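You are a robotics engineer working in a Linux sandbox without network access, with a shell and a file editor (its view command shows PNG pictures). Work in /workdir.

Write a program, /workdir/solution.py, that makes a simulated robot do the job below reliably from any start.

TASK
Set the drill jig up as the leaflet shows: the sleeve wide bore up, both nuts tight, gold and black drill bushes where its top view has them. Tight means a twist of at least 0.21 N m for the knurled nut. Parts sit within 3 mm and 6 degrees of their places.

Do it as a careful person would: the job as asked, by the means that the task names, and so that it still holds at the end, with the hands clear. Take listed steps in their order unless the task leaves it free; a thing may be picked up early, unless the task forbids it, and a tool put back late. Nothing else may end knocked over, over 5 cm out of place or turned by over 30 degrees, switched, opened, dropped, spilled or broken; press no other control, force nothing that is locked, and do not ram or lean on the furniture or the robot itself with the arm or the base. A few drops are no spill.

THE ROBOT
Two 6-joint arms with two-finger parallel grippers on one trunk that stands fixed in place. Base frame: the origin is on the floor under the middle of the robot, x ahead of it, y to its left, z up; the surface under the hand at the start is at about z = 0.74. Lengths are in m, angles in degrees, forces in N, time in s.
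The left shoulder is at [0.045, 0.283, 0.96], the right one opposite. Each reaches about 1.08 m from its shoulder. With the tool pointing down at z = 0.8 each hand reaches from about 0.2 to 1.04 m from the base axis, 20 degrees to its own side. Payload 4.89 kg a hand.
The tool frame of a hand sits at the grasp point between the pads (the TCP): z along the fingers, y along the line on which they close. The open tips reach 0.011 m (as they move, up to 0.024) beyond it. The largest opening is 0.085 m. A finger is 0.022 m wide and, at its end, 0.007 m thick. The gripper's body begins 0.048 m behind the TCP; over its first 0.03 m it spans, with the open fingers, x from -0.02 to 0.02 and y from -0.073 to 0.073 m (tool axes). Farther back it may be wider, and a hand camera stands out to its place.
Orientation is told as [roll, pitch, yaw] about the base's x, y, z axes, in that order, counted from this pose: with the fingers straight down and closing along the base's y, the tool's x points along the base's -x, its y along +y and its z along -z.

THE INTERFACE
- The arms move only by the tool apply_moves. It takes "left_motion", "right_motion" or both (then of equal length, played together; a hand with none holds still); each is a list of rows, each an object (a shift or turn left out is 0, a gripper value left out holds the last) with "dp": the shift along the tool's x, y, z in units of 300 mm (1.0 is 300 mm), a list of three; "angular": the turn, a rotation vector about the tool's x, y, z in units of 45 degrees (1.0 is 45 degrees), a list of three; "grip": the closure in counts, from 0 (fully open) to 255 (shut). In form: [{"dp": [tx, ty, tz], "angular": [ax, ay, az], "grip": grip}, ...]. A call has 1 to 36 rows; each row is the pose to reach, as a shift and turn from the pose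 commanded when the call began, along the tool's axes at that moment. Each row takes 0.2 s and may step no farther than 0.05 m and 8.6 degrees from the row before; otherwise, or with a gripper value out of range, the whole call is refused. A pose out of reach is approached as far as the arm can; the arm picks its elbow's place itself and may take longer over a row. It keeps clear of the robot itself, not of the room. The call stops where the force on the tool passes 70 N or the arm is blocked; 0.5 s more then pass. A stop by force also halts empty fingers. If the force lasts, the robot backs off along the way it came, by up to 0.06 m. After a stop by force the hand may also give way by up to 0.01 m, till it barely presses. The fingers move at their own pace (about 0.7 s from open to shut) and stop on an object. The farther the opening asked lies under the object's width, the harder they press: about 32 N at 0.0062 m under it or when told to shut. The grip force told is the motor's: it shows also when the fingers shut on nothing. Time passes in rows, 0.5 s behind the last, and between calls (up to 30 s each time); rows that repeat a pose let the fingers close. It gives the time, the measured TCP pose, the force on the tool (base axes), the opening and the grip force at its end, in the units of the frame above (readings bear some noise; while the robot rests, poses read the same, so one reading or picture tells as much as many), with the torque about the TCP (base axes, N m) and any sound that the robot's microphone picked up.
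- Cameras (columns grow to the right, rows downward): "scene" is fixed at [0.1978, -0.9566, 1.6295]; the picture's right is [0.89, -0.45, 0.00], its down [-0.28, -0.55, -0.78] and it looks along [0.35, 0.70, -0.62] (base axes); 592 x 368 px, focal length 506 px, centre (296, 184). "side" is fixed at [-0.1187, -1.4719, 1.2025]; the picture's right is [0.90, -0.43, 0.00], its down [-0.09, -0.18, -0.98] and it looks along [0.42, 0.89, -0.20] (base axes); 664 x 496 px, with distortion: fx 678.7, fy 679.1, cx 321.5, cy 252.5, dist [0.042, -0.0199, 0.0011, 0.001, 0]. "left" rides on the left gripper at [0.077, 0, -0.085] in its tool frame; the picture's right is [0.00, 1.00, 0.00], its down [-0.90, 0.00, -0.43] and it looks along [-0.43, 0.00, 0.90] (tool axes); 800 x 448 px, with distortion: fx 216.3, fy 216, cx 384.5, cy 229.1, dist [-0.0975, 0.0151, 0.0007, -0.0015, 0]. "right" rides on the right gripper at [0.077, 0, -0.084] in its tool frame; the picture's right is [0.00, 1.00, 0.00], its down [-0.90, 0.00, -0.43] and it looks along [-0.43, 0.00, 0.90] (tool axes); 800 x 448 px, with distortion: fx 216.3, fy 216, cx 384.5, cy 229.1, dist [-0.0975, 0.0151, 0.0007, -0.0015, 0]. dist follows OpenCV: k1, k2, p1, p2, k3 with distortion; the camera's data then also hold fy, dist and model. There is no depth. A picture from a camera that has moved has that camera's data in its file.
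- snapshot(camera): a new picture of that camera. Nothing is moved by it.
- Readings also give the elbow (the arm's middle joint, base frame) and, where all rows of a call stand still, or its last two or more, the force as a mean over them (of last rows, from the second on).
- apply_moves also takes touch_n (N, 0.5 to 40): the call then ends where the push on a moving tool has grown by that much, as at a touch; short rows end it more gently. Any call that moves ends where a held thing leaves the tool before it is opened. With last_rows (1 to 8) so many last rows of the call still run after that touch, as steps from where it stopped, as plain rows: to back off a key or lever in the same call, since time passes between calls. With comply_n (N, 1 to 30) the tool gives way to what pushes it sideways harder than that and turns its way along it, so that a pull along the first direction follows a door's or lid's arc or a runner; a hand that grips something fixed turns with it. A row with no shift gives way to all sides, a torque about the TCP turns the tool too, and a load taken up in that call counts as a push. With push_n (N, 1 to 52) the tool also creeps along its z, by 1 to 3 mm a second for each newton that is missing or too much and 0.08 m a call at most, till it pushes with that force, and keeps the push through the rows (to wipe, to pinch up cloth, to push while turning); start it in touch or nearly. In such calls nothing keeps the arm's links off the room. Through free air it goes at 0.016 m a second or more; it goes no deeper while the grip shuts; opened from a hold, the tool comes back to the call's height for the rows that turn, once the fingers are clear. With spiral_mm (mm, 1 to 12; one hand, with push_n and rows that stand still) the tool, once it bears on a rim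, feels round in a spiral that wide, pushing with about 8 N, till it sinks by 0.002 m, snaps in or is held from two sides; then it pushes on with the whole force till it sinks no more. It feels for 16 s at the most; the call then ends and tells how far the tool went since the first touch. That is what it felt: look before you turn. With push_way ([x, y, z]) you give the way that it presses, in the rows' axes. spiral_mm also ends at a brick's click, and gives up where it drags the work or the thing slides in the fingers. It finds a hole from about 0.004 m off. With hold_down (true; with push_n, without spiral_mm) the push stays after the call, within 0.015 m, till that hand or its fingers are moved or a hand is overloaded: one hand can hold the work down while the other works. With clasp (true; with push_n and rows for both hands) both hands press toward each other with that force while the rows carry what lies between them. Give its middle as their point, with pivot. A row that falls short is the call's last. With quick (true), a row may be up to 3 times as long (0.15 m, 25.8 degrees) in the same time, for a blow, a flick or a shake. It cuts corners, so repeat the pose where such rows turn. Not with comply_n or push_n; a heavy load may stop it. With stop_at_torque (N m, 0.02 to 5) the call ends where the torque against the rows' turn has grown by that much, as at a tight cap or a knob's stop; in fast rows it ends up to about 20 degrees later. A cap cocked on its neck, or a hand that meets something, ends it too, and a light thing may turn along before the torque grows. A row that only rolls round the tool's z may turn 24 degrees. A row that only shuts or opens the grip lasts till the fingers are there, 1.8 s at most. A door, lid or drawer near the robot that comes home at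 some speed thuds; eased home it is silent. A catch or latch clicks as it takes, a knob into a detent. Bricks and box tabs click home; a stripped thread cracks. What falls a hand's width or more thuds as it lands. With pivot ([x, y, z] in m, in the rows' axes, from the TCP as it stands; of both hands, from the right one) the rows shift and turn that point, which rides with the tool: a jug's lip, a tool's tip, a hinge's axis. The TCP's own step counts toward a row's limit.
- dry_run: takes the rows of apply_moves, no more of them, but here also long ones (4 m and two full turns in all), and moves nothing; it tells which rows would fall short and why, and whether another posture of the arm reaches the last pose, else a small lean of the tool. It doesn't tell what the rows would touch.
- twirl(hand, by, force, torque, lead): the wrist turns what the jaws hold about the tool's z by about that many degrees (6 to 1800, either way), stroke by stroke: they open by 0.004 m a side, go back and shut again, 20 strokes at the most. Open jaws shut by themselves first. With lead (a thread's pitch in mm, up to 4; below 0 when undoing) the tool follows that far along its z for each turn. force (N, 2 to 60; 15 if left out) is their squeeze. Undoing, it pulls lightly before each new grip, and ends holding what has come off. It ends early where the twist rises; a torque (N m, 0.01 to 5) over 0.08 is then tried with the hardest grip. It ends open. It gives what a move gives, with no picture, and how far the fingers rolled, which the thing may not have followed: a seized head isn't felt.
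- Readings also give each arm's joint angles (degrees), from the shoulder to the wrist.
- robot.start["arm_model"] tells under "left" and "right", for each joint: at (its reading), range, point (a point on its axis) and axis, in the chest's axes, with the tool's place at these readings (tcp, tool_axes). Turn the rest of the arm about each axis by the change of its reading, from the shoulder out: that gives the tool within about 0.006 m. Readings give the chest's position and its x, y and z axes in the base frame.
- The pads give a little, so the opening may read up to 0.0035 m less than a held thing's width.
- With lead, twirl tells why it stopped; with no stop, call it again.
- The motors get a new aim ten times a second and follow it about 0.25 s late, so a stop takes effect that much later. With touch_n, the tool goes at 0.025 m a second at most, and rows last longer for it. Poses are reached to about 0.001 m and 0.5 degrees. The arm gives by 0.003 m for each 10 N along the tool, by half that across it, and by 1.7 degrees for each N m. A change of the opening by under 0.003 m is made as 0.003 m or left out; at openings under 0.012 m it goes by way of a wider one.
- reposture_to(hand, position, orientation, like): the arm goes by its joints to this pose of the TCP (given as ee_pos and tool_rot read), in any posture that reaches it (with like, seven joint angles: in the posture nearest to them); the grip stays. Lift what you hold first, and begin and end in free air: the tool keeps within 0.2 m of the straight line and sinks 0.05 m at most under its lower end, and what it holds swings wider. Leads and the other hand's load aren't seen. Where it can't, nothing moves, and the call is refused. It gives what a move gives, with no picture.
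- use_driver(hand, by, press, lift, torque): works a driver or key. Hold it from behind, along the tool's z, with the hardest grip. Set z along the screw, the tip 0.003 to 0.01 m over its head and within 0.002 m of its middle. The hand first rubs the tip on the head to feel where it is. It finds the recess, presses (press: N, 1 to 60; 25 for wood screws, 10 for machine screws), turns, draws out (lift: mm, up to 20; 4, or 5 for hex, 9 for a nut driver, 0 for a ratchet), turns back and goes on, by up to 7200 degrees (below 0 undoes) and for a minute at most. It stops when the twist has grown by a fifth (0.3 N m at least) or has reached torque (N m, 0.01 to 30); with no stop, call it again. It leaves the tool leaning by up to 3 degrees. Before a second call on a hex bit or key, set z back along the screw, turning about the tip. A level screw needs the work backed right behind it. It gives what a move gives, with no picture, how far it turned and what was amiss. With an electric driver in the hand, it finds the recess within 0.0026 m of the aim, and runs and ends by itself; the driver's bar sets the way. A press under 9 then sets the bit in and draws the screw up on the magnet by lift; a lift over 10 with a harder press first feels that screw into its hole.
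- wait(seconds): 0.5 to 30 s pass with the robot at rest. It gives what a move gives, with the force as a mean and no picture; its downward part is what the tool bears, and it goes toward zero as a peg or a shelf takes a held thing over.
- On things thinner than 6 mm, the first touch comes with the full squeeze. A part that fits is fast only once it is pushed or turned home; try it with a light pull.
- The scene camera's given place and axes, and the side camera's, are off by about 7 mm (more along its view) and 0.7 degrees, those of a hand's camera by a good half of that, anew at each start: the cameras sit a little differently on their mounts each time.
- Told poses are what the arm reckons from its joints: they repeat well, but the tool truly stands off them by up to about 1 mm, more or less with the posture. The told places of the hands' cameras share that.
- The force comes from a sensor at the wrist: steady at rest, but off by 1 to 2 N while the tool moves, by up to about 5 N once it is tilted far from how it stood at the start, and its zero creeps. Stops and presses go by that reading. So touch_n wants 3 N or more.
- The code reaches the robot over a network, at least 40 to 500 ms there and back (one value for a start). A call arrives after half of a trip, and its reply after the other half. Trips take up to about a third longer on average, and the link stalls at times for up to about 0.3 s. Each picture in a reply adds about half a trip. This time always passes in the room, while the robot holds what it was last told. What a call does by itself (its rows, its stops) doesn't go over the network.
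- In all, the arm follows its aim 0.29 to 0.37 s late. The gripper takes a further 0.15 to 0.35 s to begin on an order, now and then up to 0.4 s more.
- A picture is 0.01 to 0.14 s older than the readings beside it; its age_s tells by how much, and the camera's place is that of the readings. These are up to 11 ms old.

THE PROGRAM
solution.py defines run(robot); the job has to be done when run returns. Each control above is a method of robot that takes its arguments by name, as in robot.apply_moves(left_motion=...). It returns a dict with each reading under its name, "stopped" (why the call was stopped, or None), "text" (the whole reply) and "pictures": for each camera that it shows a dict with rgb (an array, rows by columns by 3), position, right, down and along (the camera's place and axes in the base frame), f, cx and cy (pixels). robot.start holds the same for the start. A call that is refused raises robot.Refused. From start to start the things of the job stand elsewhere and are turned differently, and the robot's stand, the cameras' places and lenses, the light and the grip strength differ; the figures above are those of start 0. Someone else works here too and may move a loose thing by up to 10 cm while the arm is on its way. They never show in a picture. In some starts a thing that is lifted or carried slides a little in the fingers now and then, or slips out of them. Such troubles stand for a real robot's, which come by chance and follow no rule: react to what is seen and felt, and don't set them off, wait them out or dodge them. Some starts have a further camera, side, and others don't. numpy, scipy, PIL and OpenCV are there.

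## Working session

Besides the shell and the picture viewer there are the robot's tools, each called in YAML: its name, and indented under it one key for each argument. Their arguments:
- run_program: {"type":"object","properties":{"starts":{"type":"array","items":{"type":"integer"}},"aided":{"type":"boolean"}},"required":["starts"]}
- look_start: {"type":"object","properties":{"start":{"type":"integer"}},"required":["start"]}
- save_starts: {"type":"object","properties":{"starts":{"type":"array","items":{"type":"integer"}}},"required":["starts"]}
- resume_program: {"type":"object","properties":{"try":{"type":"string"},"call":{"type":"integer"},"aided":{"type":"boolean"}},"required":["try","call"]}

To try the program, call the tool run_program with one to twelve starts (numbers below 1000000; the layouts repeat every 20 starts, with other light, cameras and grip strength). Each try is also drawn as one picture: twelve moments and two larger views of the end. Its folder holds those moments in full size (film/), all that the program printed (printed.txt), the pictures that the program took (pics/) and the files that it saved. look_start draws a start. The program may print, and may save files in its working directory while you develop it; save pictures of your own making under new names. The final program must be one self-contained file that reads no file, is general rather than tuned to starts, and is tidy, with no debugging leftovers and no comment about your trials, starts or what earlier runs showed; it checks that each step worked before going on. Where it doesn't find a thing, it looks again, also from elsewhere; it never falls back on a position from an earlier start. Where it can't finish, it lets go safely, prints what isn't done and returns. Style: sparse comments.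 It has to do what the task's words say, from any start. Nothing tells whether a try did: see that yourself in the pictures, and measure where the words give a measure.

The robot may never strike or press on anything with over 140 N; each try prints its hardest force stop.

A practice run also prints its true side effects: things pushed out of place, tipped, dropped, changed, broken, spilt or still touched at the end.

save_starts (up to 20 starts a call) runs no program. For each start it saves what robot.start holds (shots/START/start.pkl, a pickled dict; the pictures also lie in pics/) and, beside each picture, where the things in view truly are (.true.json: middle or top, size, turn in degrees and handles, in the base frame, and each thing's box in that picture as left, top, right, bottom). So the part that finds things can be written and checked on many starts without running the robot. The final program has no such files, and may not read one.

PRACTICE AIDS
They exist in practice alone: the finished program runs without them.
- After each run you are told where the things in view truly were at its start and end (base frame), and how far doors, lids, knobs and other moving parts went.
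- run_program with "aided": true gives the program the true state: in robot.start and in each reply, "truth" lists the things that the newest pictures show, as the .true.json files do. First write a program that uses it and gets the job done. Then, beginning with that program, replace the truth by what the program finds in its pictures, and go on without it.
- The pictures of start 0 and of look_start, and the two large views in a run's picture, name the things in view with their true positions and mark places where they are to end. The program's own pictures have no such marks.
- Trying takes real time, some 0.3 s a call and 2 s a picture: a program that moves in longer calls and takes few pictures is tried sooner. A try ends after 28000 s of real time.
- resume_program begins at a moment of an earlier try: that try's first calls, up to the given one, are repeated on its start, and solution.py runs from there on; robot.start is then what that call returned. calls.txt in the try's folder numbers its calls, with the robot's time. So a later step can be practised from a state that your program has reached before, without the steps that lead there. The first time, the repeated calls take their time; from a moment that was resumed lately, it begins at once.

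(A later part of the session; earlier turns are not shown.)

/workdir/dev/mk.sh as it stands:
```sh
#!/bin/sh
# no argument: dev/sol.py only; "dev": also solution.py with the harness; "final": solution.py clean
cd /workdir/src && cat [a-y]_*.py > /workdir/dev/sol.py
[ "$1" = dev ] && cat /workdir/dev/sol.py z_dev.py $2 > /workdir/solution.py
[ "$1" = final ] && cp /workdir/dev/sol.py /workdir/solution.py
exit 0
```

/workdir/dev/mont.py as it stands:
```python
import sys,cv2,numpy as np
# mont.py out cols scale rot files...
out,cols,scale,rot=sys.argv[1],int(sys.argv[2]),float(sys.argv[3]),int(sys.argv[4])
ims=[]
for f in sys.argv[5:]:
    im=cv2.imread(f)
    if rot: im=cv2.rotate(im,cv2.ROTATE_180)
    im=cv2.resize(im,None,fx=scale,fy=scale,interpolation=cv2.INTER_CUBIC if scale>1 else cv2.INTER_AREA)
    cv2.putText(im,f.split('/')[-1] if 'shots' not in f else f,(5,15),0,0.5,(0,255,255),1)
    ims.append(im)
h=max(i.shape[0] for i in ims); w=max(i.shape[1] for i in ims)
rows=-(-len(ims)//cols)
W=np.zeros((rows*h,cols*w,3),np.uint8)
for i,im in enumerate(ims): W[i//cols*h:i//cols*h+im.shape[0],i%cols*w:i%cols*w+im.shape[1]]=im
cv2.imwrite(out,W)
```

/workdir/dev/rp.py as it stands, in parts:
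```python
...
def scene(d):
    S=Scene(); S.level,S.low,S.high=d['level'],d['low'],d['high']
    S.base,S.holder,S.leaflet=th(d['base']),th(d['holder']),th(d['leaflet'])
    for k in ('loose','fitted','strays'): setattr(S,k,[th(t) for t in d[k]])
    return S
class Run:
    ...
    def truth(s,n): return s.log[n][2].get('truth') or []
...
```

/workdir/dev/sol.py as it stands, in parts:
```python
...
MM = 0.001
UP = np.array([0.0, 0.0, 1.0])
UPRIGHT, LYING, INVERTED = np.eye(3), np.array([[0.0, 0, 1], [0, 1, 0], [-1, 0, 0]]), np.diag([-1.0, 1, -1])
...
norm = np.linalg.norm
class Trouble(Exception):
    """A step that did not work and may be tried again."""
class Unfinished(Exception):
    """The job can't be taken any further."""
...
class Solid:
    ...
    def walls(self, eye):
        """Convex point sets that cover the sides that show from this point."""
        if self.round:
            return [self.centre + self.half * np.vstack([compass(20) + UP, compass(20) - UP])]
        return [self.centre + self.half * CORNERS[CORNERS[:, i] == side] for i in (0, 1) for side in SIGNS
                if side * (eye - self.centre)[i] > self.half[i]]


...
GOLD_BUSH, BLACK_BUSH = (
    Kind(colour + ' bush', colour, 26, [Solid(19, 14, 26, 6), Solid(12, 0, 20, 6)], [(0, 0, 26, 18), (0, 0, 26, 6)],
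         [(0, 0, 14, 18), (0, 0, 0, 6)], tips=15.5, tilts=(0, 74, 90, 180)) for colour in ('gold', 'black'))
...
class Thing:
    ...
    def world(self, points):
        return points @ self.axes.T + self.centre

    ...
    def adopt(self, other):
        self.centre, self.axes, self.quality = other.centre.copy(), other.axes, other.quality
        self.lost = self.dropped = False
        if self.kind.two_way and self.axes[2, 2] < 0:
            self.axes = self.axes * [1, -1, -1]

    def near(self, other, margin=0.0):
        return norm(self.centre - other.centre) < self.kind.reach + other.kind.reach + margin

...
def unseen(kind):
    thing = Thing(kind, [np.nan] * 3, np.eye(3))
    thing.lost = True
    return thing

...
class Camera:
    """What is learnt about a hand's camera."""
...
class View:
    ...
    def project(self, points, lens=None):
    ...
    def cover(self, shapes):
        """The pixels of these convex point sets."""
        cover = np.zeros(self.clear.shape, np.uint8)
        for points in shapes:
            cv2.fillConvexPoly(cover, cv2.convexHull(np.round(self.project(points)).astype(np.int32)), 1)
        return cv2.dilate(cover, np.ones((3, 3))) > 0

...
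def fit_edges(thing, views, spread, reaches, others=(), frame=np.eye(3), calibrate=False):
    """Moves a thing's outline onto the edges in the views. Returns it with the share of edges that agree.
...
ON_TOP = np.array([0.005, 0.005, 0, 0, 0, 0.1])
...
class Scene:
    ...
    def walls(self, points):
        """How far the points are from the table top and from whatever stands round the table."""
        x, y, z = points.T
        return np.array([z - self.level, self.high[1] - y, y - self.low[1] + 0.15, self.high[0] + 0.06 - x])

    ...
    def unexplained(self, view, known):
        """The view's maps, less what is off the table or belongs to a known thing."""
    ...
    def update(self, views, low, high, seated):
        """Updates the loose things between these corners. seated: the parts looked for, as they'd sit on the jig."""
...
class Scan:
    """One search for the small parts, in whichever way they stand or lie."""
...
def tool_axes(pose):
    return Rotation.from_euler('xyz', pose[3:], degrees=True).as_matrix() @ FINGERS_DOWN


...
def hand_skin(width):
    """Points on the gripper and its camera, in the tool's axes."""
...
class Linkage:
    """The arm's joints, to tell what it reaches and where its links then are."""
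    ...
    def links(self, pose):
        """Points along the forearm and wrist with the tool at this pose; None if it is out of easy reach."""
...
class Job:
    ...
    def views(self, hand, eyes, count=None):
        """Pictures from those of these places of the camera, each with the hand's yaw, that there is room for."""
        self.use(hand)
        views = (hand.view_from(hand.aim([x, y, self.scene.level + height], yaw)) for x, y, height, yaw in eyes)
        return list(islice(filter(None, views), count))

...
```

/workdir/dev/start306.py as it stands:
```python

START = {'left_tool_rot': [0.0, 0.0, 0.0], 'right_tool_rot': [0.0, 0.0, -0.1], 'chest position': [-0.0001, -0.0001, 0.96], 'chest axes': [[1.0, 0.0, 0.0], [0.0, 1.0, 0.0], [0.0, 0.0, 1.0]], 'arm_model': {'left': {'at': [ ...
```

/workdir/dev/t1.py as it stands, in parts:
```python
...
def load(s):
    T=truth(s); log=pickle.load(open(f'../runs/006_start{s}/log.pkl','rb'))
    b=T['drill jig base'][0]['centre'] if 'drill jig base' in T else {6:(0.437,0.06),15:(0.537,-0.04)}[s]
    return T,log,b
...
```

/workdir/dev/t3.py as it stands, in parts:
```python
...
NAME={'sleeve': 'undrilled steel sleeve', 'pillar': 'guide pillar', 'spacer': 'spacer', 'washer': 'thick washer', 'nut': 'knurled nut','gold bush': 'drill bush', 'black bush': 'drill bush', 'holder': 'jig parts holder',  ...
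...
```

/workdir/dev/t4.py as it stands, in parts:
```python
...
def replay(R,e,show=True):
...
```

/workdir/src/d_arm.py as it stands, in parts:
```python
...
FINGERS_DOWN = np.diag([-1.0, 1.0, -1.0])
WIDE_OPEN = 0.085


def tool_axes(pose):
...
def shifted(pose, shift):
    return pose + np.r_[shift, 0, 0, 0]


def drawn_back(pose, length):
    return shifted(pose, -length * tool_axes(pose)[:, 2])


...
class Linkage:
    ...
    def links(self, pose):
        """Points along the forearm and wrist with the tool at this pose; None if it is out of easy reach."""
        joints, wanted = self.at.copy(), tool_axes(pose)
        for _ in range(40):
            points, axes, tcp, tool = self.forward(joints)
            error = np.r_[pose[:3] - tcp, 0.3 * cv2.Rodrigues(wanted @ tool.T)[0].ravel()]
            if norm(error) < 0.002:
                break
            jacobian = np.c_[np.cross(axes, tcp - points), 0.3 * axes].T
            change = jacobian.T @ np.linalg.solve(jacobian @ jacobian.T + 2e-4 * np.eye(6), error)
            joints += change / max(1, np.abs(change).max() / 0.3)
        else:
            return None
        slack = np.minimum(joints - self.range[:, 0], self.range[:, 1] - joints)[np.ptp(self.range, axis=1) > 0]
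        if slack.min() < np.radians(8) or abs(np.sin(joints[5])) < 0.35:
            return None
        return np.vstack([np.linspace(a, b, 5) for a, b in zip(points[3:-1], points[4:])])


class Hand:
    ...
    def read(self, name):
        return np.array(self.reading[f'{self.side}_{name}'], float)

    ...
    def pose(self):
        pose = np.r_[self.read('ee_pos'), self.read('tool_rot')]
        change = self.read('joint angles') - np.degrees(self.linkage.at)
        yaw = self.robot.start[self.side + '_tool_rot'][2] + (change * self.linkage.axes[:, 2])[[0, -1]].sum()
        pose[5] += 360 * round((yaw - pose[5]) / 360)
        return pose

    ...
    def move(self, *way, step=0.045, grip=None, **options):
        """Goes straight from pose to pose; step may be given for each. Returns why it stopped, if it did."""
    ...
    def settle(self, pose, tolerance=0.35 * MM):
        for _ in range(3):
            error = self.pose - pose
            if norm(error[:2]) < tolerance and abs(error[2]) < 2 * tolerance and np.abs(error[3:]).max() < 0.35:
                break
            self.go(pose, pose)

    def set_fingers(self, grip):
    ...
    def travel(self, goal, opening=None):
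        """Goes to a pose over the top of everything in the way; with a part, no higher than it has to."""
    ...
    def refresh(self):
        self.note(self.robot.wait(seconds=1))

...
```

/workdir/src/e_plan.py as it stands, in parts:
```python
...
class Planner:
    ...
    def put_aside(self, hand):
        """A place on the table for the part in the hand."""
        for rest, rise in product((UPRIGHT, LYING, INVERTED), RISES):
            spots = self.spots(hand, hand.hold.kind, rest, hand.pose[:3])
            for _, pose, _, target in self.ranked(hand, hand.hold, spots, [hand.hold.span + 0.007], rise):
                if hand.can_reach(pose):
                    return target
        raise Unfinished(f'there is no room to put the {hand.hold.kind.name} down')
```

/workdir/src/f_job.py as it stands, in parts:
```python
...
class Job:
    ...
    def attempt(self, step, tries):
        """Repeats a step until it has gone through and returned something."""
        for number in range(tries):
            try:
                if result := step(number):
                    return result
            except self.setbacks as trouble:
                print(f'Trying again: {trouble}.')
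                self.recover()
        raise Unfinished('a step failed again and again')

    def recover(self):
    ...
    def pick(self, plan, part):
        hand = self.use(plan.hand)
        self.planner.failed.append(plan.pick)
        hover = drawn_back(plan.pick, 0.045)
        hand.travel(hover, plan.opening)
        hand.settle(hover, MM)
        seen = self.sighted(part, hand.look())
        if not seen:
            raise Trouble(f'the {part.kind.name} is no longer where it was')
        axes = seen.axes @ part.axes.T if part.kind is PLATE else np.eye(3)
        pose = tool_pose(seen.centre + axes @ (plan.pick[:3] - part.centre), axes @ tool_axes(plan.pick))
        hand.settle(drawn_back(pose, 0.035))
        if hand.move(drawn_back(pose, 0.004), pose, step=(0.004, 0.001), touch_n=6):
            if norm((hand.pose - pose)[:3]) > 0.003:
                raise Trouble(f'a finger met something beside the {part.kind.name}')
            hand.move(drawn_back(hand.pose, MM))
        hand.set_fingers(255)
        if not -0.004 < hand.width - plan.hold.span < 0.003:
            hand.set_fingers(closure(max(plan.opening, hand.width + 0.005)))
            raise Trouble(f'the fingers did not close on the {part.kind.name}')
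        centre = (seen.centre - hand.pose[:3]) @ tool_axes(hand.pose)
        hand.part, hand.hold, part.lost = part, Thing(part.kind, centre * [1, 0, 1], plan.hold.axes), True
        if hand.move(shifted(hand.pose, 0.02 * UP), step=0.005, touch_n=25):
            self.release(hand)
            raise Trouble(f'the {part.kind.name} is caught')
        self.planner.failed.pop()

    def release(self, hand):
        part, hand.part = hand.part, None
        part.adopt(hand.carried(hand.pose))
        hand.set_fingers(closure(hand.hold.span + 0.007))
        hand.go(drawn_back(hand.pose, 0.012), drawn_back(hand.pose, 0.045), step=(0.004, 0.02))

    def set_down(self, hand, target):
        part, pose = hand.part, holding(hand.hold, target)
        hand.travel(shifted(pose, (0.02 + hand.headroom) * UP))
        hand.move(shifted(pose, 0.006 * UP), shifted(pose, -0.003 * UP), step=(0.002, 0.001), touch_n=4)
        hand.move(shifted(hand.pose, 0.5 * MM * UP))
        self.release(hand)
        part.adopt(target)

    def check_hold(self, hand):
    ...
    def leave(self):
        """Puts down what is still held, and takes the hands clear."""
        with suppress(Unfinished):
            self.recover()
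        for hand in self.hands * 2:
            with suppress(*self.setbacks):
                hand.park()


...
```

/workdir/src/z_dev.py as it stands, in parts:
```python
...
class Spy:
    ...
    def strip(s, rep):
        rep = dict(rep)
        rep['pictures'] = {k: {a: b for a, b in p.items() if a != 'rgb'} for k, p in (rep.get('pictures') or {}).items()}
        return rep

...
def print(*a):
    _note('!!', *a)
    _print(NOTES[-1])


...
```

run_program:
  starts: [6]
  aided: true

```text
start 6: the program ran to its end; ended at 423 s after 904 calls; force stops 0; side effects: none; picture: runs/021_start6/film.png
truly, at the start (base frame, m): undrilled steel sleeve middle [0.305, 0.216, 0.757], turned -83.0 degrees; jig plate middle [0.473, 0.458, 0.747], turned 34.0 degrees; guide pillar middle [0.537, -0.092, 0.779], turned -76.0 degrees; spacer middle [0.529, 0.207, 0.757], turned 82.0 degrees; thick washer middle [0.557, -0.172, 0.77], turned -76.0 degrees; guide pillar middle [0.546, -0.131, 0.779], turned -76.0 degrees; spacer middle [0.288, 0.11, 0.757], turned 71.0 degrees; thick washer middle [0.567, -0.211, 0.77], turned -76.0 degrees; drill bush middle [0.336, -0.064, 0.753], turned 143.0 degrees; drill bush middle [0.537, -0.025, 0.753], turned 5.0 degrees; drill bush middle [0.536, 0.07, 0.753], turned 129.0 degrees; drill bush middle [0.282, 0.024, 0.753], turned 81.0 degrees; knurled nut middle [0.399, -0.214, 0.75], turned -69.0 degrees; knurled nut middle [0.341, -0.176, 0.75], turned -87.0 degrees; leaflet middle [0.724, -0.019, 0.873], turned -87.0 degrees; jig parts holder middle [0.529, -0.156, 0.754], turned -76.0 degrees
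truly, at the end (base frame, m): undrilled steel sleeve middle [0.305, 0.216, 0.757], turned -83.0 degrees; jig plate middle [0.473, 0.458, 0.747], turned 34.0 degrees; guide pillar middle [0.537, -0.092, 0.779], turned -76.0 degrees; spacer middle [0.529, 0.207, 0.757], turned 82.0 degrees; thick washer middle [0.557, -0.172, 0.77], turned -76.0 degrees; guide pillar middle [0.546, -0.131, 0.779], turned -76.0 degrees; spacer middle [0.288, 0.11, 0.757], turned 71.0 degrees; thick washer middle [0.567, -0.211, 0.77], turned -76.0 degrees; drill bush middle [0.336, -0.064, 0.753], turned 143.0 degrees; drill bush middle [0.537, -0.025, 0.753], turned 5.0 degrees; drill bush middle [0.536, 0.07, 0.753], turned 129.0 degrees; drill bush middle [0.282, 0.024, 0.753], turned 81.0 degrees; knurled nut middle [0.399, -0.214, 0.75], turned -69.0 degrees; knurled nut middle [0.341, -0.176, 0.75], turned -87.0 degrees
879 900
```

```bash
cd /workdir/dev; cat > t17.py <<'E'
from rp import *
from start306 import START
import re
out=pickle.load(open('/workdir/runs/021_start6/dry.pkl','rb'))
L={s:Linkage(START['arm_model'][s],START) for s in ('left','right')}
rows=[]
for side,g,t in out+[('left',np.array([0.2696,0.1347,0.8138,0,-50,15.5]),'real')]:
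    l=L[side].links(g); 
    if l is None: print('none',g); continue
    w=l[5:]; h=hand_skin(0.03)@tool_axes(g).T+g[:3]
    rows.append((w[:,0].min(),side,np.round(g,2).tolist(),'ok' if 'every' in t else re.sub(r'.*fall short: ','',t)[:75],np.round(w[w[:,0].argmin()],2).tolist(),round(h[:,0].min(),2)))
rows.sort(key=lambda r:r[0])
for i,r in enumerate(rows):
    if r[3]!='ok' or i<22: print(i,f'{r[0]:.3f}',*r[1:])
E
python3 t17.py | cut -c1-200
```

```text
none [  0.25022862   0.33980581   0.78643739   0.         -20.
 133.39215578]
0 0.037 right [0.25, 0.06, 0.89, 0.0, -50.0, 11.7] ok [0.04, -0.06, 0.99] 0.05
1 0.044 left [0.27, 0.13, 0.81, 0.0, -50.0, 15.5] real [0.04, 0.17, 0.94] 0.08
2 0.067 right [0.24, -0.09, 0.81, 0.0, -40.0, -32.41] ok [0.07, -0.09, 1.0] 0.08
3 0.068 left [0.26, -0.02, 0.9, 0.0, -50.0, 29.74] ok [0.07, -0.02, 1.08] 0.07
4 0.070 left [0.28, 0.1, 0.78, 0.0, -50.0, 25.6] row 7 (row 7: the arm would meet the robot's body; short by 0.016 m and 0.0 [0.07, 0.11, 0.94] 0.09
5 0.072 left [0.25, 0.08, 0.85, 0.0, -50.0, 41.28] ok [0.07, 0.04, 1.04] 0.08
6 0.074 right [0.23, -0.11, 0.79, 0.0, 50.0, 131.24] row 7 (row 7: the arm would meet the robot's body; short by 0.005 m and 0.0 [0.07, -0.05, 0.99] 0.08
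7 0.074 left [0.29, -0.16, 0.82, 0.0, -50.0, -3.35] ok [0.07, -0.06, 0.94] 0.09
8 0.080 right [0.3, -0.23, 0.86, 0.0, 50.0, 148.67] ok [0.08, -0.2, 0.99] 0.12
9 0.080 right [0.27, 0.17, 0.78, 0.0, -50.0, -29.62] row 7 (row 7: the arm would meet the other arm; short by 0.113 m and 0.0 de [0.08, 0.17, 0.97] 0.08
10 0.083 right [0.27, 0.04, 0.86, 0.0, -40.0, 22.5] ok [0.08, -0.09, 0.99] 0.1
11 0.085 left [0.24, 0.1, 0.8, 0.0, 40.0, -137.27] ok [0.09, 0.08, 1.01] 0.09
12 0.087 left [0.26, -0.18, 0.83, 0.0, -50.0, 33.9] row 7 (row 7: the arm would meet the other arm; short by 0.106 m and 0.0 de [0.09, -0.2, 1.02] 0.08
13 0.089 left [0.27, -0.15, 0.85, 0.0, -40.0, 13.18] row 7 (row 7: the arm would meet the other arm; short by 0.013 m and 0.0 de [0.09, -0.09, 1.03] 0.1
14 0.091 left [0.31, -0.05, 0.83, 0.0, -50.0, 10.39] ok [0.09, 0.01, 0.96] 0.12
15 0.092 left [0.26, -0.01, 0.8, 0.0, -50.0, -46.46] row 7 (row 7: the arm would meet the robot's body; short by 0.007 m and 0.0 [0.09, 0.17, 0.88] 0.1
16 0.092 right [0.31, -0.01, 0.88, 0.0, -50.0, -15.08] ok [0.09, -0.05, 1.01] 0.12
17 0.097 right [0.25, 0.01, 0.9, 0.0, 40.0, 137.91] ok [0.1, 0.02, 1.11] 0.1
18 0.098 right [0.26, -0.29, 0.8, 0.0, 50.0, 119.77] ok [0.1, -0.2, 0.98] 0.13
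19 0.098 right [0.27, 0.07, 0.85, 0.0, -50.0, -39.17] row 7 (row 7: the arm would meet the other arm; short by 0.036 m and 0.0 de [0.1, 0.1, 1.04] 0.1
20 0.102 right [0.23, -0.32, 0.89, 0.0, 20.0, 113.92] ok [0.1, -0.27, 1.12] 0.15
21 0.102 left [0.32, 0.08, 0.77, 0.0, -50.0, 24.34] ok [0.1, 0.09, 0.91] 0.13
24 0.103 left [0.29, -0.21, 0.85, 0.0, -40.0, 5.84] row 7 (row 7: the arm would meet the other arm; short by 0.029 m and 0.0 de [0.1, -0.13, 1.02] 0.12
26 0.108 right [0.25, -0.41, 0.89, 0.0, 20.0, -78.58] row 7 (row 7: the arm would meet the robot's body; short by 0.018 m and 0.0 [0.11, -0.48, 1.15] 0.19
27 0.109 right [0.24, 0.11, 0.77, 0.0, -50.0, -55.0] row 7 (row 7: the arm would meet the other arm; short by 0.092 m and 0.0 de [0.11, 0.18, 0.99] 0.1
32 0.115 left [0.25, -0.24, 0.8, 0.0, -50.0, -56.43] row 7 (row 7: the arm would meet the robot's body; short by 0.007 m and 0.0 [0.12, -0.02, 0.88] 0.11
36 0.118 left [0.23, -0.18, 0.78, 0.0, -40.0, 55.25] row 7 (row 7: the arm would meet the other arm; short by 0.069 m and 0.0 de [0.12, -0.22, 1.01] 0.1
40 0.121 right [0.33, 0.24, 0.88, 0.0, -50.0, -21.15] row 7 (row 7: the arm would meet the other arm; short by 0.054 m and 0.0 de [0.12, 0.21, 1.04] 0.13
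47 0.129 left [0.31, -0.24, 0.89, 0.0, -40.0, 20.79] row 7 (row 7: the arm would meet the other arm; short by 0.009 m and 0.0 de [0.13, -0.2, 1.08] 0.13
65 0.149 left [0.32, -0.17, 0.76, 0.0, 50.0, -137.37] row 7 (row 7: the arm would meet the other arm; short by 0.061 m and 0.0 de [0.15, -0.21, 0.96] 0.15
69 0.152 left [0.24, -0.12, 0.85, 0.0, -50.0, 71.8] row 7 (row 7: the arm would meet the other arm; short by 0.015 m and 0.0 de [0.15, -0.23, 1.07] 0.14
73 0.155 right [0.32, 0.13, 0.83, 0.0, 50.0, 134.26] row 7 (row 7: the arm would meet the other arm; short by 0.026 m and 0.0 de [0.16, 0.18, 1.02] 0.16
87 0.166 left [0.38, -0.24, 0.82, 0.0, -50.0, 17.21] row 7 (row 7: the arm would meet the other arm; short by 0.026 m and 0.0 de [0.17, -0.2, 0.97] 0.19
89 0.169 left [0.27, -0.06, 0.79, 0.0, 50.0, -112.4] row 7 (row 7: the arm would meet the other arm; short by 0.008 m and 0.0 de [0.17, -0.16, 1.01] 0.16
115 0.181 right [0.25, -0.25, 0.88, 0.0, 50.0, -70.46] row 7 (row 7: the arm would meet the robot's body; short by 0.019 m and 0.0 [0.18, -0.49, 1.1] 0.2
142 0.194 left [0.24, -0.23, 0.81, 0.0, 0.0, 15.2] row 7 (row 7: the arm would meet the other arm; short by 0.008 m and 0.0 de [0.19, -0.14, 1.05] 0.13
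```

```bash
cd /workdir/runs/018_start306; python3 - <<'E'
import glob,json,os,numpy as np
fs=sorted([f for f in glob.glob('pics/*.png') if not os.path.basename(f).startswith('000')],key=lambda f:int(os.path.basename(f).split('_')[0]))
calls=[l.split() for l in open('calls.txt') if l.strip().endswith('snapshot')]
for c,f in zip(calls[::-1][:len(fs)][::-1],fs[-len(calls):]):
    if int(c[0])>465:
        j=json.load(open(f[:-3]+'json')); p=np.array(j['position'])
        if p[2]<1.0: print(c[0],c[1],f[5:-4],np.round(p,2).tolist(),np.round(j['along'],1).tolist(),end=' | ')
E
```

```text
474 1187.5 526_left [0.22, 0.07, 0.94] [0.4, 0.2, -0.9] | 476 1190.2 528_left [0.29, -0.05, 0.94] [0.4, 0.2, -0.9] | 478 1192.3 530_left [0.18, -0.04, 0.94] [0.4, 0.2, -0.9] | 480 1206.6 532_left [0.3, 0.03, 0.92] [0.0, 0.0, -1.0] | 517 1282.4 571_right [0.32, -0.04, 0.94] [0.2, 0.4, -0.9] | 519 1285.1 573_right [0.2, 0.03, 0.94] [0.2, 0.4, -0.9] | 521 1287.2 575_right [0.21, -0.08, 0.94] [0.2, 0.4, -0.9] | 523 1295.3 577_right [0.16, -0.07, 0.83] [0.7, 0.6, -0.5] | 558 1374.6 613_left [0.32, -0.04, 0.94] [0.2, 0.4, -0.9] | 560 1377.3 615_left [0.2, 0.03, 0.94] [0.2, 0.4, -0.9] | 562 1379.8 617_left [0.22, -0.08, 0.94] [0.2, 0.4, -0.9] | 567 1391.2 622_left [0.15, -0.08, 0.82] [0.7, 0.6, -0.4] | 575 1405.9 630_left [0.18, 0.0, 0.94] [0.2, -0.4, -0.9] | 577 1408.6 632_left [0.3, 0.07, 0.94] [0.2, -0.4, -0.9] | 579 1410.7 634_left [0.2, 0.11, 0.94] [0.2, -0.4, -0.9] | 581 1418.0 636_left [0.22, -0.02, 0.91] [0.3, 0.2, -0.9] | 613 1487.3 669_left [0.67, 0.39, 0.94] [0.4, -0.0, -0.9] | 615 1489.3 671_left [0.63, 0.31, 0.94] [0.4, -0.0, -0.9] | 617 1491.8 673_left [0.69, 0.45, 0.94] [0.4, -0.2, -0.9] | 619 1494.1 675_left [0.63, 0.31, 0.94] [0.4, -0.2, -0.9] | 621 1496.4 677_left [0.61, 0.4, 0.94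] [0.4, -0.2, -0.9] | 623 1529.5 680_left [0.72, 0.36, 0.9] [0.4, 0.2, -0.9] | 631 1542.0 688_left [0.69, 0.33, 0.94] [0.4, 0.2, -0.9] | 636 1551.3 693_left [0.69, 0.45, 0.94] [0.4, -0.2, -0.9] | 638 1553.6 695_left [0.63, 0.31, 0.94] [0.4, -0.2, -0.9] | 640 1555.9 697_left [0.61, 0.4, 0.94] [0.4, -0.2, -0.9] | 642 1571.5 699_left [0.68, 0.33, 0.82] [0.7, 0.5, -0.4] | 647 1580.6 704_left [0.72, 0.42, 0.94] [0.2, 0.4, -0.9] | 652 1591.6 709_left [0.72, 0.41, 0.94] [0.2, -0.4, -0.9] | 654 1593.7 711_left [0.62, 0.42, 0.94] [0.2, -0.4, -0.9] | 656 1596.0 713_left [0.65, 0.51, 0.94] [0.2, -0.4, -0.9] | 658 1606.9 715_left [0.63, 0.5, 0.94] [0.4, -0.0, -0.9] | 660 1609.2 717_left [0.65, 0.35, 0.94] [0.4, 0.0, -0.9] | 662 1611.5 720_left [0.59, 0.42, 0.94] [0.4, 0.0, -0.9] | 664 1625.1 722_left [0.69, 0.53, 0.91] [0.3, -0.2, -0.9] | 674 1640.2 732_left [0.63, 0.5, 0.94] [0.4, -0.0, -0.9] | 676 1642.5 734_left [0.65, 0.35, 0.94] [0.4, -0.0, -0.9] | 678 1644.8 736_left [0.59, 0.42, 0.94] [0.4, -0.0, -0.9] | 681 1659.3 739_left [0.68, 0.53, 0.9] [0.4, -0.2, -0.9] | 706 1718.5 765_left [0.69, 0.33, 0.94] [0.4, 0.2, -0.9] | 729 1769.5 788_right [0.21, -0.02, 0.94] [0.4, -0.2, -0.9] | 731 1772.2 790_right [0.28, 0.1, 0.94] [0.4, -0.2, -0.9] | 733 1774.3 792_right [0.17, 0.08, 0.94] [0.4, -0.2, -0.9] | 738 1791.6 798_left [0.23, -0.01, 0.91] [0.2, 0.2, -0.9] | 778 1877.8 838_left [0.35, 0.2, 0.94] [0.2, -0.4, -0.9] | 781 1881.5 841_left [0.23, 0.13, 0.94] [0.2, -0.4, -0.9] | 783 1884.0 843_left [0.25, 0.24, 0.94] [0.2, -0.4, -0.9] | 787 1900.9 848_right [0.25, 0.28, 0.82] [0.4, -0.8, -0.4] | 803 1937.5 864_left [0.33, 0.11, 0.94] [0.2, -0.4, -0.9] | 805 1940.2 866_left [0.21, 0.03, 0.94] [0.2, -0.4, -0.9] | 807 1943.4 868_left [0.25, 0.11, 0.91] [0.2, -0.4, -0.9] | 820 1967.5 881_left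 [0.44, 0.15, 0.97] [0.1, -0.4, -0.9] | 822 1971.3 883_left [0.4, 0.13, 0.98] [0.4, -0.0, -0.9] | 824 1974.0 885_left [0.4, -0.01, 0.98] [0.4, 0.0, -0.9] | 
```

```bash
cd /workdir/dev; cat > t18.py <<'E'
from rp import *
import json
R=Run('019_start306')
n=max(R.views); S=scene(R.views[n]['scene'])
cams={}
for k,v in R.views.items():
    c=Camera(); c.lens=v['lens']; c.casts=list(v['casts']); cams[v['side']]=c
def view(name,width=0.085):
    f='/workdir/runs/018_start306/pics/'+name; j=json.load(open(f+'.json')); j['rgb']=cv2.imread(f+'.png')[...,::-1]
    A=np.stack([j['right'],j['down'],j['along']],1)@np.array([[0,1,0],[-0.9036,0,-0.4283],[-0.4283,0,0.9036]])
    return View(j,cams[name.split('_')[1]],(j['position']-A@[0.077,0,-0.085],A),width,S)
if __name__=='__main__':
    out=[]
    for name,p in [('669_left',(0.78,0.40,0.75)),('673_left',(0.78,0.40,0.75)),('713_left',(0.78,0.44,0.75)),('630_left',(0.27,0.03,0.75)),('632_left',(0.27,0.03,0.75)),('636_left',(0.27,0.03,0.75))]:
        v=view(name); c=v.project(np.array(p)); k=1.3; size=260; M=np.array([[k,0,size/2-k*c[0]],[0,k,size/2-k*c[1]]])
        m=S.unexplained(v,[])
        out.append(np.vstack([cv2.warpAffine(v.rgb,M,(size,size))]+[np.dstack([cv2.warpAffine(m[x]*127+128,M,(size,size))]*3) for x in ('black','blue')]))
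    cv2.imwrite('m.png',np.hstack(out).clip(0,255).astype(np.uint8)[...,::-1]); print(S.low,S.high)
E
python3 t18.py
```

```text
[ 0.19732964 -0.53975128] [0.79732964 0.65624872]
```

View /workdir/dev/m.png

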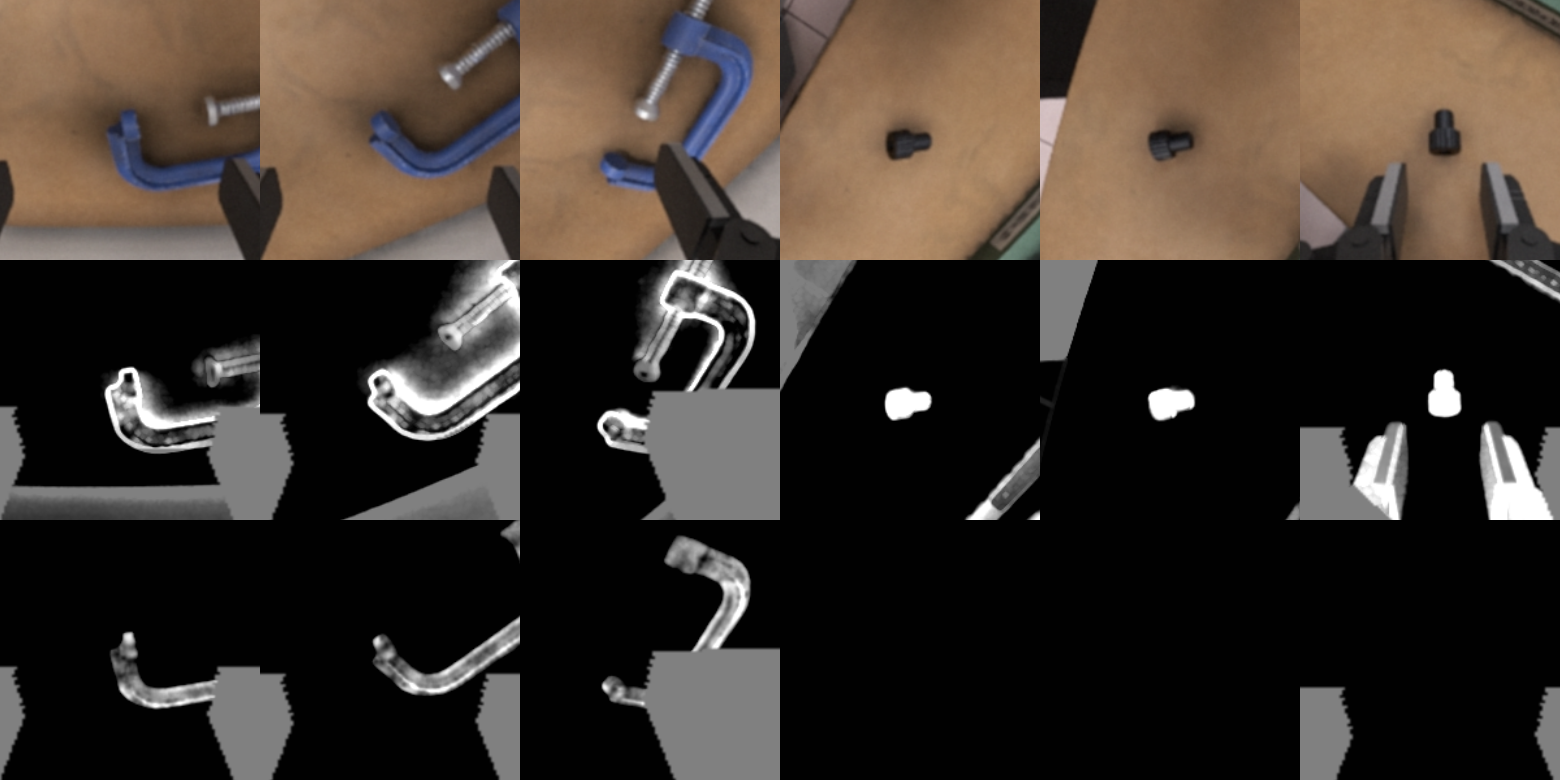

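```bash
cd /workdir/dev; cat > t19.py <<'E'
from t18 import *
import copy
S.fitted=[t for t in S.fitted if not(t.kind is BLACK_BUSH and t.centre[0]>0.44)]
for names,p in [(('571_right','573_right','575_right'),(0.28,0.02)),(('613_left','615_left','617_left'),(0.28,0.02)),(('630_left','632_left','634_left'),(0.28,0.02)),(('788_right','790_right','792_right'),(0.28,0.02)),(('669_left','671_left','673_left','675_left','677_left'),(0.78,0.4)),(('693_left','695_left','697_left'),(0.78,0.4)),(('715_left','717_left','720_left'),(0.78,0.44))]:
    b=unseen(BLACK_BUSH); S.loose=[b]; S.strays=[]; p=np.array(p)
    vs=[view(n) for n in names]
    S.update(vs,p-0.12,p+0.12,[Thing(BLACK_BUSH,[0.456,0.079,0.812],UPRIGHT)])
    print(names[0],b.lost,np.round(b.centre,4),round(b.tilt),np.round(b.axes[:,2],2),round(b.quality,2),not b.lost and round(fit_edges(b,vs,ON_TOP/8,(6,4,2,1.5))[1],2),[(s.kind.name,round(s.quality,2)) for s in S.strays])
E
python3 t19.py; sed -n 580,590p ../runs/018_start306/calls.txt; cd /workdir; cat > solution.py <<'E'
def run(robot):
    print(robot.start['text'][:420])
E
```

```text
571_right False [0.4043 0.0093 0.7768] 0 [0. 0. 1.] 0.85 0.12 [('black bush', np.float64(0.77))]
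613_left False [0.4025 0.0076 0.7781] 20 [0.24 0.24 0.94] 0.9 0.08 [('black bush', np.float64(0.81))]
630_left False [0.4028 0.1101 0.7781] 20 [ 0.34 -0.    0.94] 0.67 0.07 [('black bush', np.float64(0.8)), ('spacer', np.float64(0.84))]
788_right False [0.4043 0.0278 0.7768] 0 [0. 0. 1.] 0.89 0.16 [('black bush', np.float64(0.77))]
669_left False [0.8062 0.4201 0.7492] 74 [-0.69 -0.67  0.28] 0.6 0.16 []
693_left False [0.7486 0.4999 0.7497] 73 [ 0.88 -0.39  0.28] 0.63 0.43 []
715_left False [0.8025 0.4108 0.7493] 90 [-0.67 -0.74  0.  ] 0.48 0.18 []
580 1417.8 s apply_moves
581 1418.0 s snapshot
582 1419.3 s apply_moves
583 1420.5 s apply_moves
584 1421.7 s apply_moves
585 1423.2 s apply_moves
586 1424.8 s apply_moves
587 1426.2 s apply_moves
588 1427.9 s wait
589 1429.6 s wait
590 1432.3 s apply_moves
```

resume_program:
  try: "018_start306"
  call: 586

```text
start 306: the program ran to its end; ended at 1425 s after 0 calls; force stops 0; side effects: none; picture: runs/022_start306/film.png
truly, at the start (base frame, m): undrilled steel sleeve middle [0.305, 0.216, 0.757], turned -83.0 degrees; jig plate middle [0.473, 0.458, 0.747], turned 34.0 degrees; guide pillar middle [0.537, -0.092, 0.779], turned -76.0 degrees; spacer middle [0.529, 0.207, 0.757], turned 82.0 degrees; thick washer middle [0.557, -0.172, 0.77], turned -76.0 degrees; guide pillar middle [0.546, -0.131, 0.779], turned -76.0 degrees; spacer middle [0.288, 0.11, 0.757], turned 71.0 degrees; thick washer middle [0.567, -0.211, 0.77], turned -76.0 degrees; drill bush middle [0.336, -0.064, 0.753], turned 143.0 degrees; drill bush middle [0.537, -0.025, 0.753], turned 5.0 degrees; drill bush middle [0.536, 0.07, 0.753], turned 129.0 degrees; drill bush middle [0.282, 0.024, 0.753], turned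 81.0 degrees; knurled nut middle [0.399, -0.214, 0.75], turned -69.0 degrees; knurled nut middle [0.341, -0.176, 0.75], turned -87.0 degrees; jig parts holder middle [0.529, -0.156, 0.754], turned -76.0 degrees; leaflet middle [0.724, -0.019, 0.873], turned -87.0 degrees
truly, at the end (base frame, m): undrilled steel sleeve middle [0.437, 0.06, 0.781], turned -83.0 degrees; jig plate middle [0.437, 0.06, 0.806], turned 90.0 degrees; guide pillar middle [0.437, -0.023, 0.782], turned -70.0 degrees; thick washer middle [0.436, 0.008, 0.815], turned -30.0 degrees; spacer middle [0.438, 0.008, 0.781], turned 41.0 degrees; thick washer middle [0.437, 0.113, 0.815], turned -20.0 degrees; drill bush middle [0.456, 0.041, 0.812], turned 143.0 degrees; drill bush middle [0.418, 0.079, 0.812], turned 34.0 degrees; drill bush middle [0.418, 0.041, 0.812], turned 99.0 degrees; drill bush middle [0.274, 0.023, 0.75], turned 130.0 degrees; knurled nut middle [0.437, 0.112, 0.826], turned -87.0 degrees; knurled nut middle [0.437, 0.008, 0.826], turned -113.0 degrees; drill jig base middle [0.437, 0.06, 0.784], turned -90.0 degrees; jig parts holder middle [0.529, -0.156, 0.754], turned -76.0 degrees
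t: 1424.8
left_ee_pos: [0.2436, 0.0, 0.7854]
left_tool_rot: [-0.5, 48.2, -141.7]
left_force: [0.0, 0.6, 2.1]
left_mean force: [-0.11, 0.65, 2.33]
left_torque: [-0.23, 0.1, -0.03]
left_width: 0.0
left_grasp_force: 24.3
left_joint angles: [70.8, 32.1, 0.0, 117.5, 128.9, 134.5, -62.1]
left_elbow: [0.127, 0.204, 1.3202]
right_ee_pos: [0.3601, -0.3283, 1.3397]
right_tool_rot: [-0.2, 0.0, 0.3]
right_force: [0.5, 0.5, 0.7]
```

```bash
cd /workdir; python3 - <<'E'
def sub(f, a, b):
    s=open(f).read(); assert s.count(a)==1,(f,a,s.count(a)); open(f,'w').write(s.replace(a,b))
sub('src/d_arm.py','''        return np.vstack([np.linspace(a, b, 5) for a, b in zip(points[3:-1], points[4:])])
''','''        if points[4:, 0].min() < TRUNK_FRONT:
            return None
        return np.vstack([np.linspace(a, b, 5) for a, b in zip(points[3:-1], points[4:])])
''')
sub('src/d_arm.py','''WIDE_OPEN = 0.085
''','''WIDE_OPEN = 0.085
TRUNK_FRONT = 0.16  # a wrist behind this may meet the trunk or the other arm
''')
sub('src/f_job.py','''        if hand.move(drawn_back(pose, 0.004), pose, step=(0.004, 0.001), touch_n=6):
            if norm((hand.pose - pose)[:3]) > 0.003:
                raise Trouble(f'a finger met something beside the {part.kind.name}')
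            hand.move(drawn_back(hand.pose, MM))
''','''        touched = hand.move(drawn_back(pose, 0.004), pose, step=(0.004, 0.001), touch_n=6)
        if norm((hand.pose - pose)[:3]) > (0.003 if touched else 0.005):
            raise Trouble(f'the fingers did not get round the {part.kind.name}')
        if touched:
            hand.move(drawn_back(hand.pose, MM))
''')
sub('src/f_job.py','''        hand.travel(shifted(pose, (0.02 + hand.headroom) * UP))
        hand.move(shifted(pose, 0.006 * UP), shifted(pose, -0.003 * UP), step=(0.002, 0.001), touch_n=4)
        hand.move(shifted(hand.pose, 0.5 * MM * UP))
        self.release(hand)
        part.adopt(target)
''','''        self.planner.failed.append(pose)
        hand.travel(shifted(pose, (0.02 + hand.headroom) * UP))
        self.lower(hand, shifted(pose, -0.003 * UP))
        self.planner.failed.pop()
        part.adopt(target)
''')
sub('src/f_job.py','''    def set_down(self, hand, target):
''','''    def lower(self, hand, pose):
        """Lets go where the part first touches on the way down to this pose."""
        hand.move(shifted(pose, 0.009 * UP), pose, step=(0.002, 0.001), touch_n=4)
        hand.move(shifted(hand.pose, 0.5 * MM * UP))
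        self.release(hand)

    def set_down(self, hand, target):
''')
sub('src/f_job.py','''            for _ in range(3):
                try:
                    hand.refresh()
                    if hand.part:
                        self.set_down(hand, self.planner.put_aside(hand))
''','''            for number in range(5):
                try:
                    hand.refresh()
                    if hand.part and number < 3:
                        self.set_down(hand, self.planner.put_aside(hand))
                    elif hand.part:
                        self.lower(hand, np.r_[hand.pose[:2], self.scene.level, hand.pose[3:]])
''')
sub('src/e_plan.py',"raise Unfinished(f'there is no room to put","raise Trouble(f'there is no room to put")
sub('src/f_job.py','''        with suppress(Unfinished):
            self.recover()
''','''        self.recover()
''')
E
dev/mk.sh; cd dev; cat > t20.py <<'E'
from t4 import *
out=[]; old=Scan.run; cur={}
def run(s,low,high,places):
    found=old(s,low,high,places)
    for f in found:
        c=[t for t in cur['truth'] if t['name']==NAME[f.kind.name]]
        err=min([norm(f.centre-t['centre']) for t in c]+[9])
        anyerr=min([norm(f.centre-t['centre']) for t in cur['truth']]+[9])
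        others=[o for o in s.known if o is not f]
        share=fit_edges(f,s.views,ON_TOP/8,(6,4,2,1.5),[o for o in others if o.near(f,0.04)])[1]
        # the ring of pixels round it
        ring=[]
        for v in s.views:
            cov=v.cover([f.world(w) for so in f.kind.solids for w in so.walls(0)]).astype(np.uint8)
            r=(cv2.dilate(cov,np.ones((11,11)))>cv2.dilate(cov,np.ones((3,3))))&(v.clear>0.99)
            if r.sum()>20 and (v.clear[cov>0]>0.99).mean()>0.7: ring.append(v.maps[f.kind.material][r].mean())
        out.append((cur['name'],cur['n'],len(s.views),f.kind.name,np.round(f.centre,3),f.tilt,err,anyerr,f.quality,share,np.mean(ring) if ring else 0))
    return found
Scan.run=run
for name in sys.argv[2:]:
    R=Run(name); k=0
    for e in R.ev:
        if e[0]=='update':
            k+=len(e[1])>5
            if len(e[1])>5 and k>3: continue
            cur.update(name=name,n=e[1][-1],truth=[t for n in e[1] for t in R.truth(n)]); replay(R,e,False)
    pickle.dump(out,open(sys.argv[1],'wb'))
E
(python3 t20.py /tmp/s1.pkl 019_start306 015_start101 015_start103 015_start107 015_start114 013_start12 013_start13 > /tmp/r1.txt 2>&1 &) ; (python3 t20.py /tmp/s2.pkl 015_start105 014_start102 014_start104 014_start106 014_start113 014_start119 013_start16 > /tmp/r2.txt 2>&1 &); sleep 570; cat /tmp/r1.txt /tmp/r2.txt
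```

```text
(no output)
```

```bash
i=0; while pgrep -f "t20[.]py" >/dev/null && [ $i -lt 110 ]; do sleep 5; i=$((i+1)); done; cd /workdir/dev; cat > t21.py <<'E'
import pickle,numpy as np,collections
D=pickle.load(open('/tmp/s1.pkl','rb'))+pickle.load(open('/tmp/s2.pkl','rb'))
G=collections.defaultdict(list)
for d in D:
    cls='true' if d[6]<0.007 else 'ghost' if d[7]>0.02 or d[6]>0.03 else 'off'
    G[(d[3],'wide' if d[2]>5 else 'near',cls,'up' if d[5]<5 else 'lie')if cls=='true' else (d[3],'',cls,'')].append(d[8:])
for k in sorted(G):
    a=np.array(G[k]); P=(0,5,50) if k[2]=='true' else (50,90,100)
    print(*k,len(a),'q',np.percentile(a[:,0],P).round(2),'share',np.percentile(a[:,1],P).round(2),'ring',np.percentile(a[:,2],[100-p for p in P]).round(2))
E
python3 t21.py
```

```text
black bush  ghost  38 q [0.44 0.88 0.94] share [0.23 0.67 0.78] ring [-0.51 -0.99 -1.  ]
black bush  off  19 q [0.92 0.95 0.95] share [0.37 0.44 0.46] ring [-0.67 -0.78 -0.83]
black bush near true lie 24 q [0.76 0.78 0.86] share [0.47 0.55 0.69] ring [-0.65 -0.77 -0.98]
black bush near true up 118 q [0.73 0.79 0.88] share [0.46 0.57 0.71] ring [-0.77 -0.9  -1.  ]
black bush wide true lie 2 q [0.63 0.65 0.76] share [0.52 0.53 0.55] ring [-0.62 -0.63 -0.74]
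black bush wide true up 51 q [0.69 0.72 0.8 ] share [0.51 0.55 0.69] ring [-0.98 -0.99 -1.  ]
gold bush  ghost  6 q [0.95 0.98 0.98] share [0.89 0.94 0.94] ring [-1. -1. -1.]
gold bush near true lie 30 q [0.83 0.88 0.94] share [0.47 0.5  0.65] ring [-0.98 -0.99 -1.  ]
gold bush near true up 159 q [0.49 0.8  0.96] share [0.43 0.65 0.9 ] ring [-0.84 -0.98 -1.  ]
gold bush wide true lie 1 q [0.96 0.96 0.96] share [0.8 0.8 0.8] ring [-1. -1. -1.]
gold bush wide true up 51 q [0.4  0.62 0.86] share [0.52 0.58 0.83] ring [-0.97 -1.   -1.  ]
nut  ghost  10 q [0.54 0.61 0.94] share [0.23 0.34 0.75] ring [-0.81 -0.85 -0.85]
nut near true lie 10 q [0.79 0.81 0.92] share [0.6  0.61 0.93] ring [-0.94 -0.95 -1.  ]
nut near true up 80 q [0.9  0.93 0.97] share [0.77 0.89 1.  ] ring [-0.67 -0.82 -1.  ]
nut wide true up 50 q [0.77 0.86 0.96] share [0.8  0.86 0.96] ring [-0.94 -0.98 -1.  ]
pillar  ghost  10 q [0.35 0.48 0.58] share [0.   0.37 0.46] ring [-0.88 -0.93 -0.94]
pillar near true lie 15 q [0.69 0.72 0.82] share [0.   0.   0.36] ring [-0.87 -0.89 -0.98]
pillar near true up 62 q [0.69 0.76 0.88] share [0.54 0.64 0.89] ring [-0.32 -0.77 -0.95]
pillar wide true lie 4 q [0.82 0.82 0.84] share [0.   0.08 0.54] ring [-0.86 -0.87 -0.95]
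pillar wide true up 30 q [0.57 0.68 0.78] share [0.61 0.66 0.78] ring [-0.73 -0.82 -0.94]
sleeve near true lie 3 q [0.83 0.84 0.94] share [0.61 0.62 0.74] ring [-0.84 -0.85 -0.9 ]
sleeve near true up 24 q [0.89 0.91 0.96] share [0.58 0.77 0.88] ring [-0.51 -0.91 -1.  ]
sleeve wide true up 14 q [0.78 0.81 0.89] share [0.69 0.7  0.81] ring [-0.33 -0.69 -1.  ]
spacer  ghost  10 q [0.66 0.84 0.89] share [0.16 0.76 0.88] ring [-0.5 -1.  -1. ]
spacer near true lie 9 q [0.84 0.85 0.89] share [0.21 0.32 0.54] ring [ 0.24 -0.16 -0.99]
spacer near true up 62 q [0.73 0.8  0.89] share [0.6  0.73 0.83] ring [-0.6  -0.79 -1.  ]
spacer wide true lie 3 q [0.91 0.91 0.92] share [0.3  0.3  0.32] ring [0.41 0.41 0.4 ]
spacer wide true up 39 q [0.75 0.76 0.85] share [0.56 0.6  0.75] ring [-0.98 -1.   -1.  ]
washer  ghost  6 q [0.47 0.97 0.97] share [0.3  0.69 1.  ] ring [-0.61 -0.9  -1.  ]
washer near true lie 3 q [0.98 0.98 0.99] share [0.9  0.9  0.93] ring [-0.5  -0.5  -0.52]
washer near true up 123 q [0.73 0.9  0.98] share [0.75 0.83 0.99] ring [-0.55 -0.69 -1.  ]
washer wide true lie 2 q [0.98 0.98 0.98] share [0.74 0.75 0.8 ] ring [-0.64 -0.64 -0.66]
washer wide true up 48 q [0.73 0.8  0.89] share [0.76 0.81 0.87] ring [-0.86 -0.9  -1.  ]
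```

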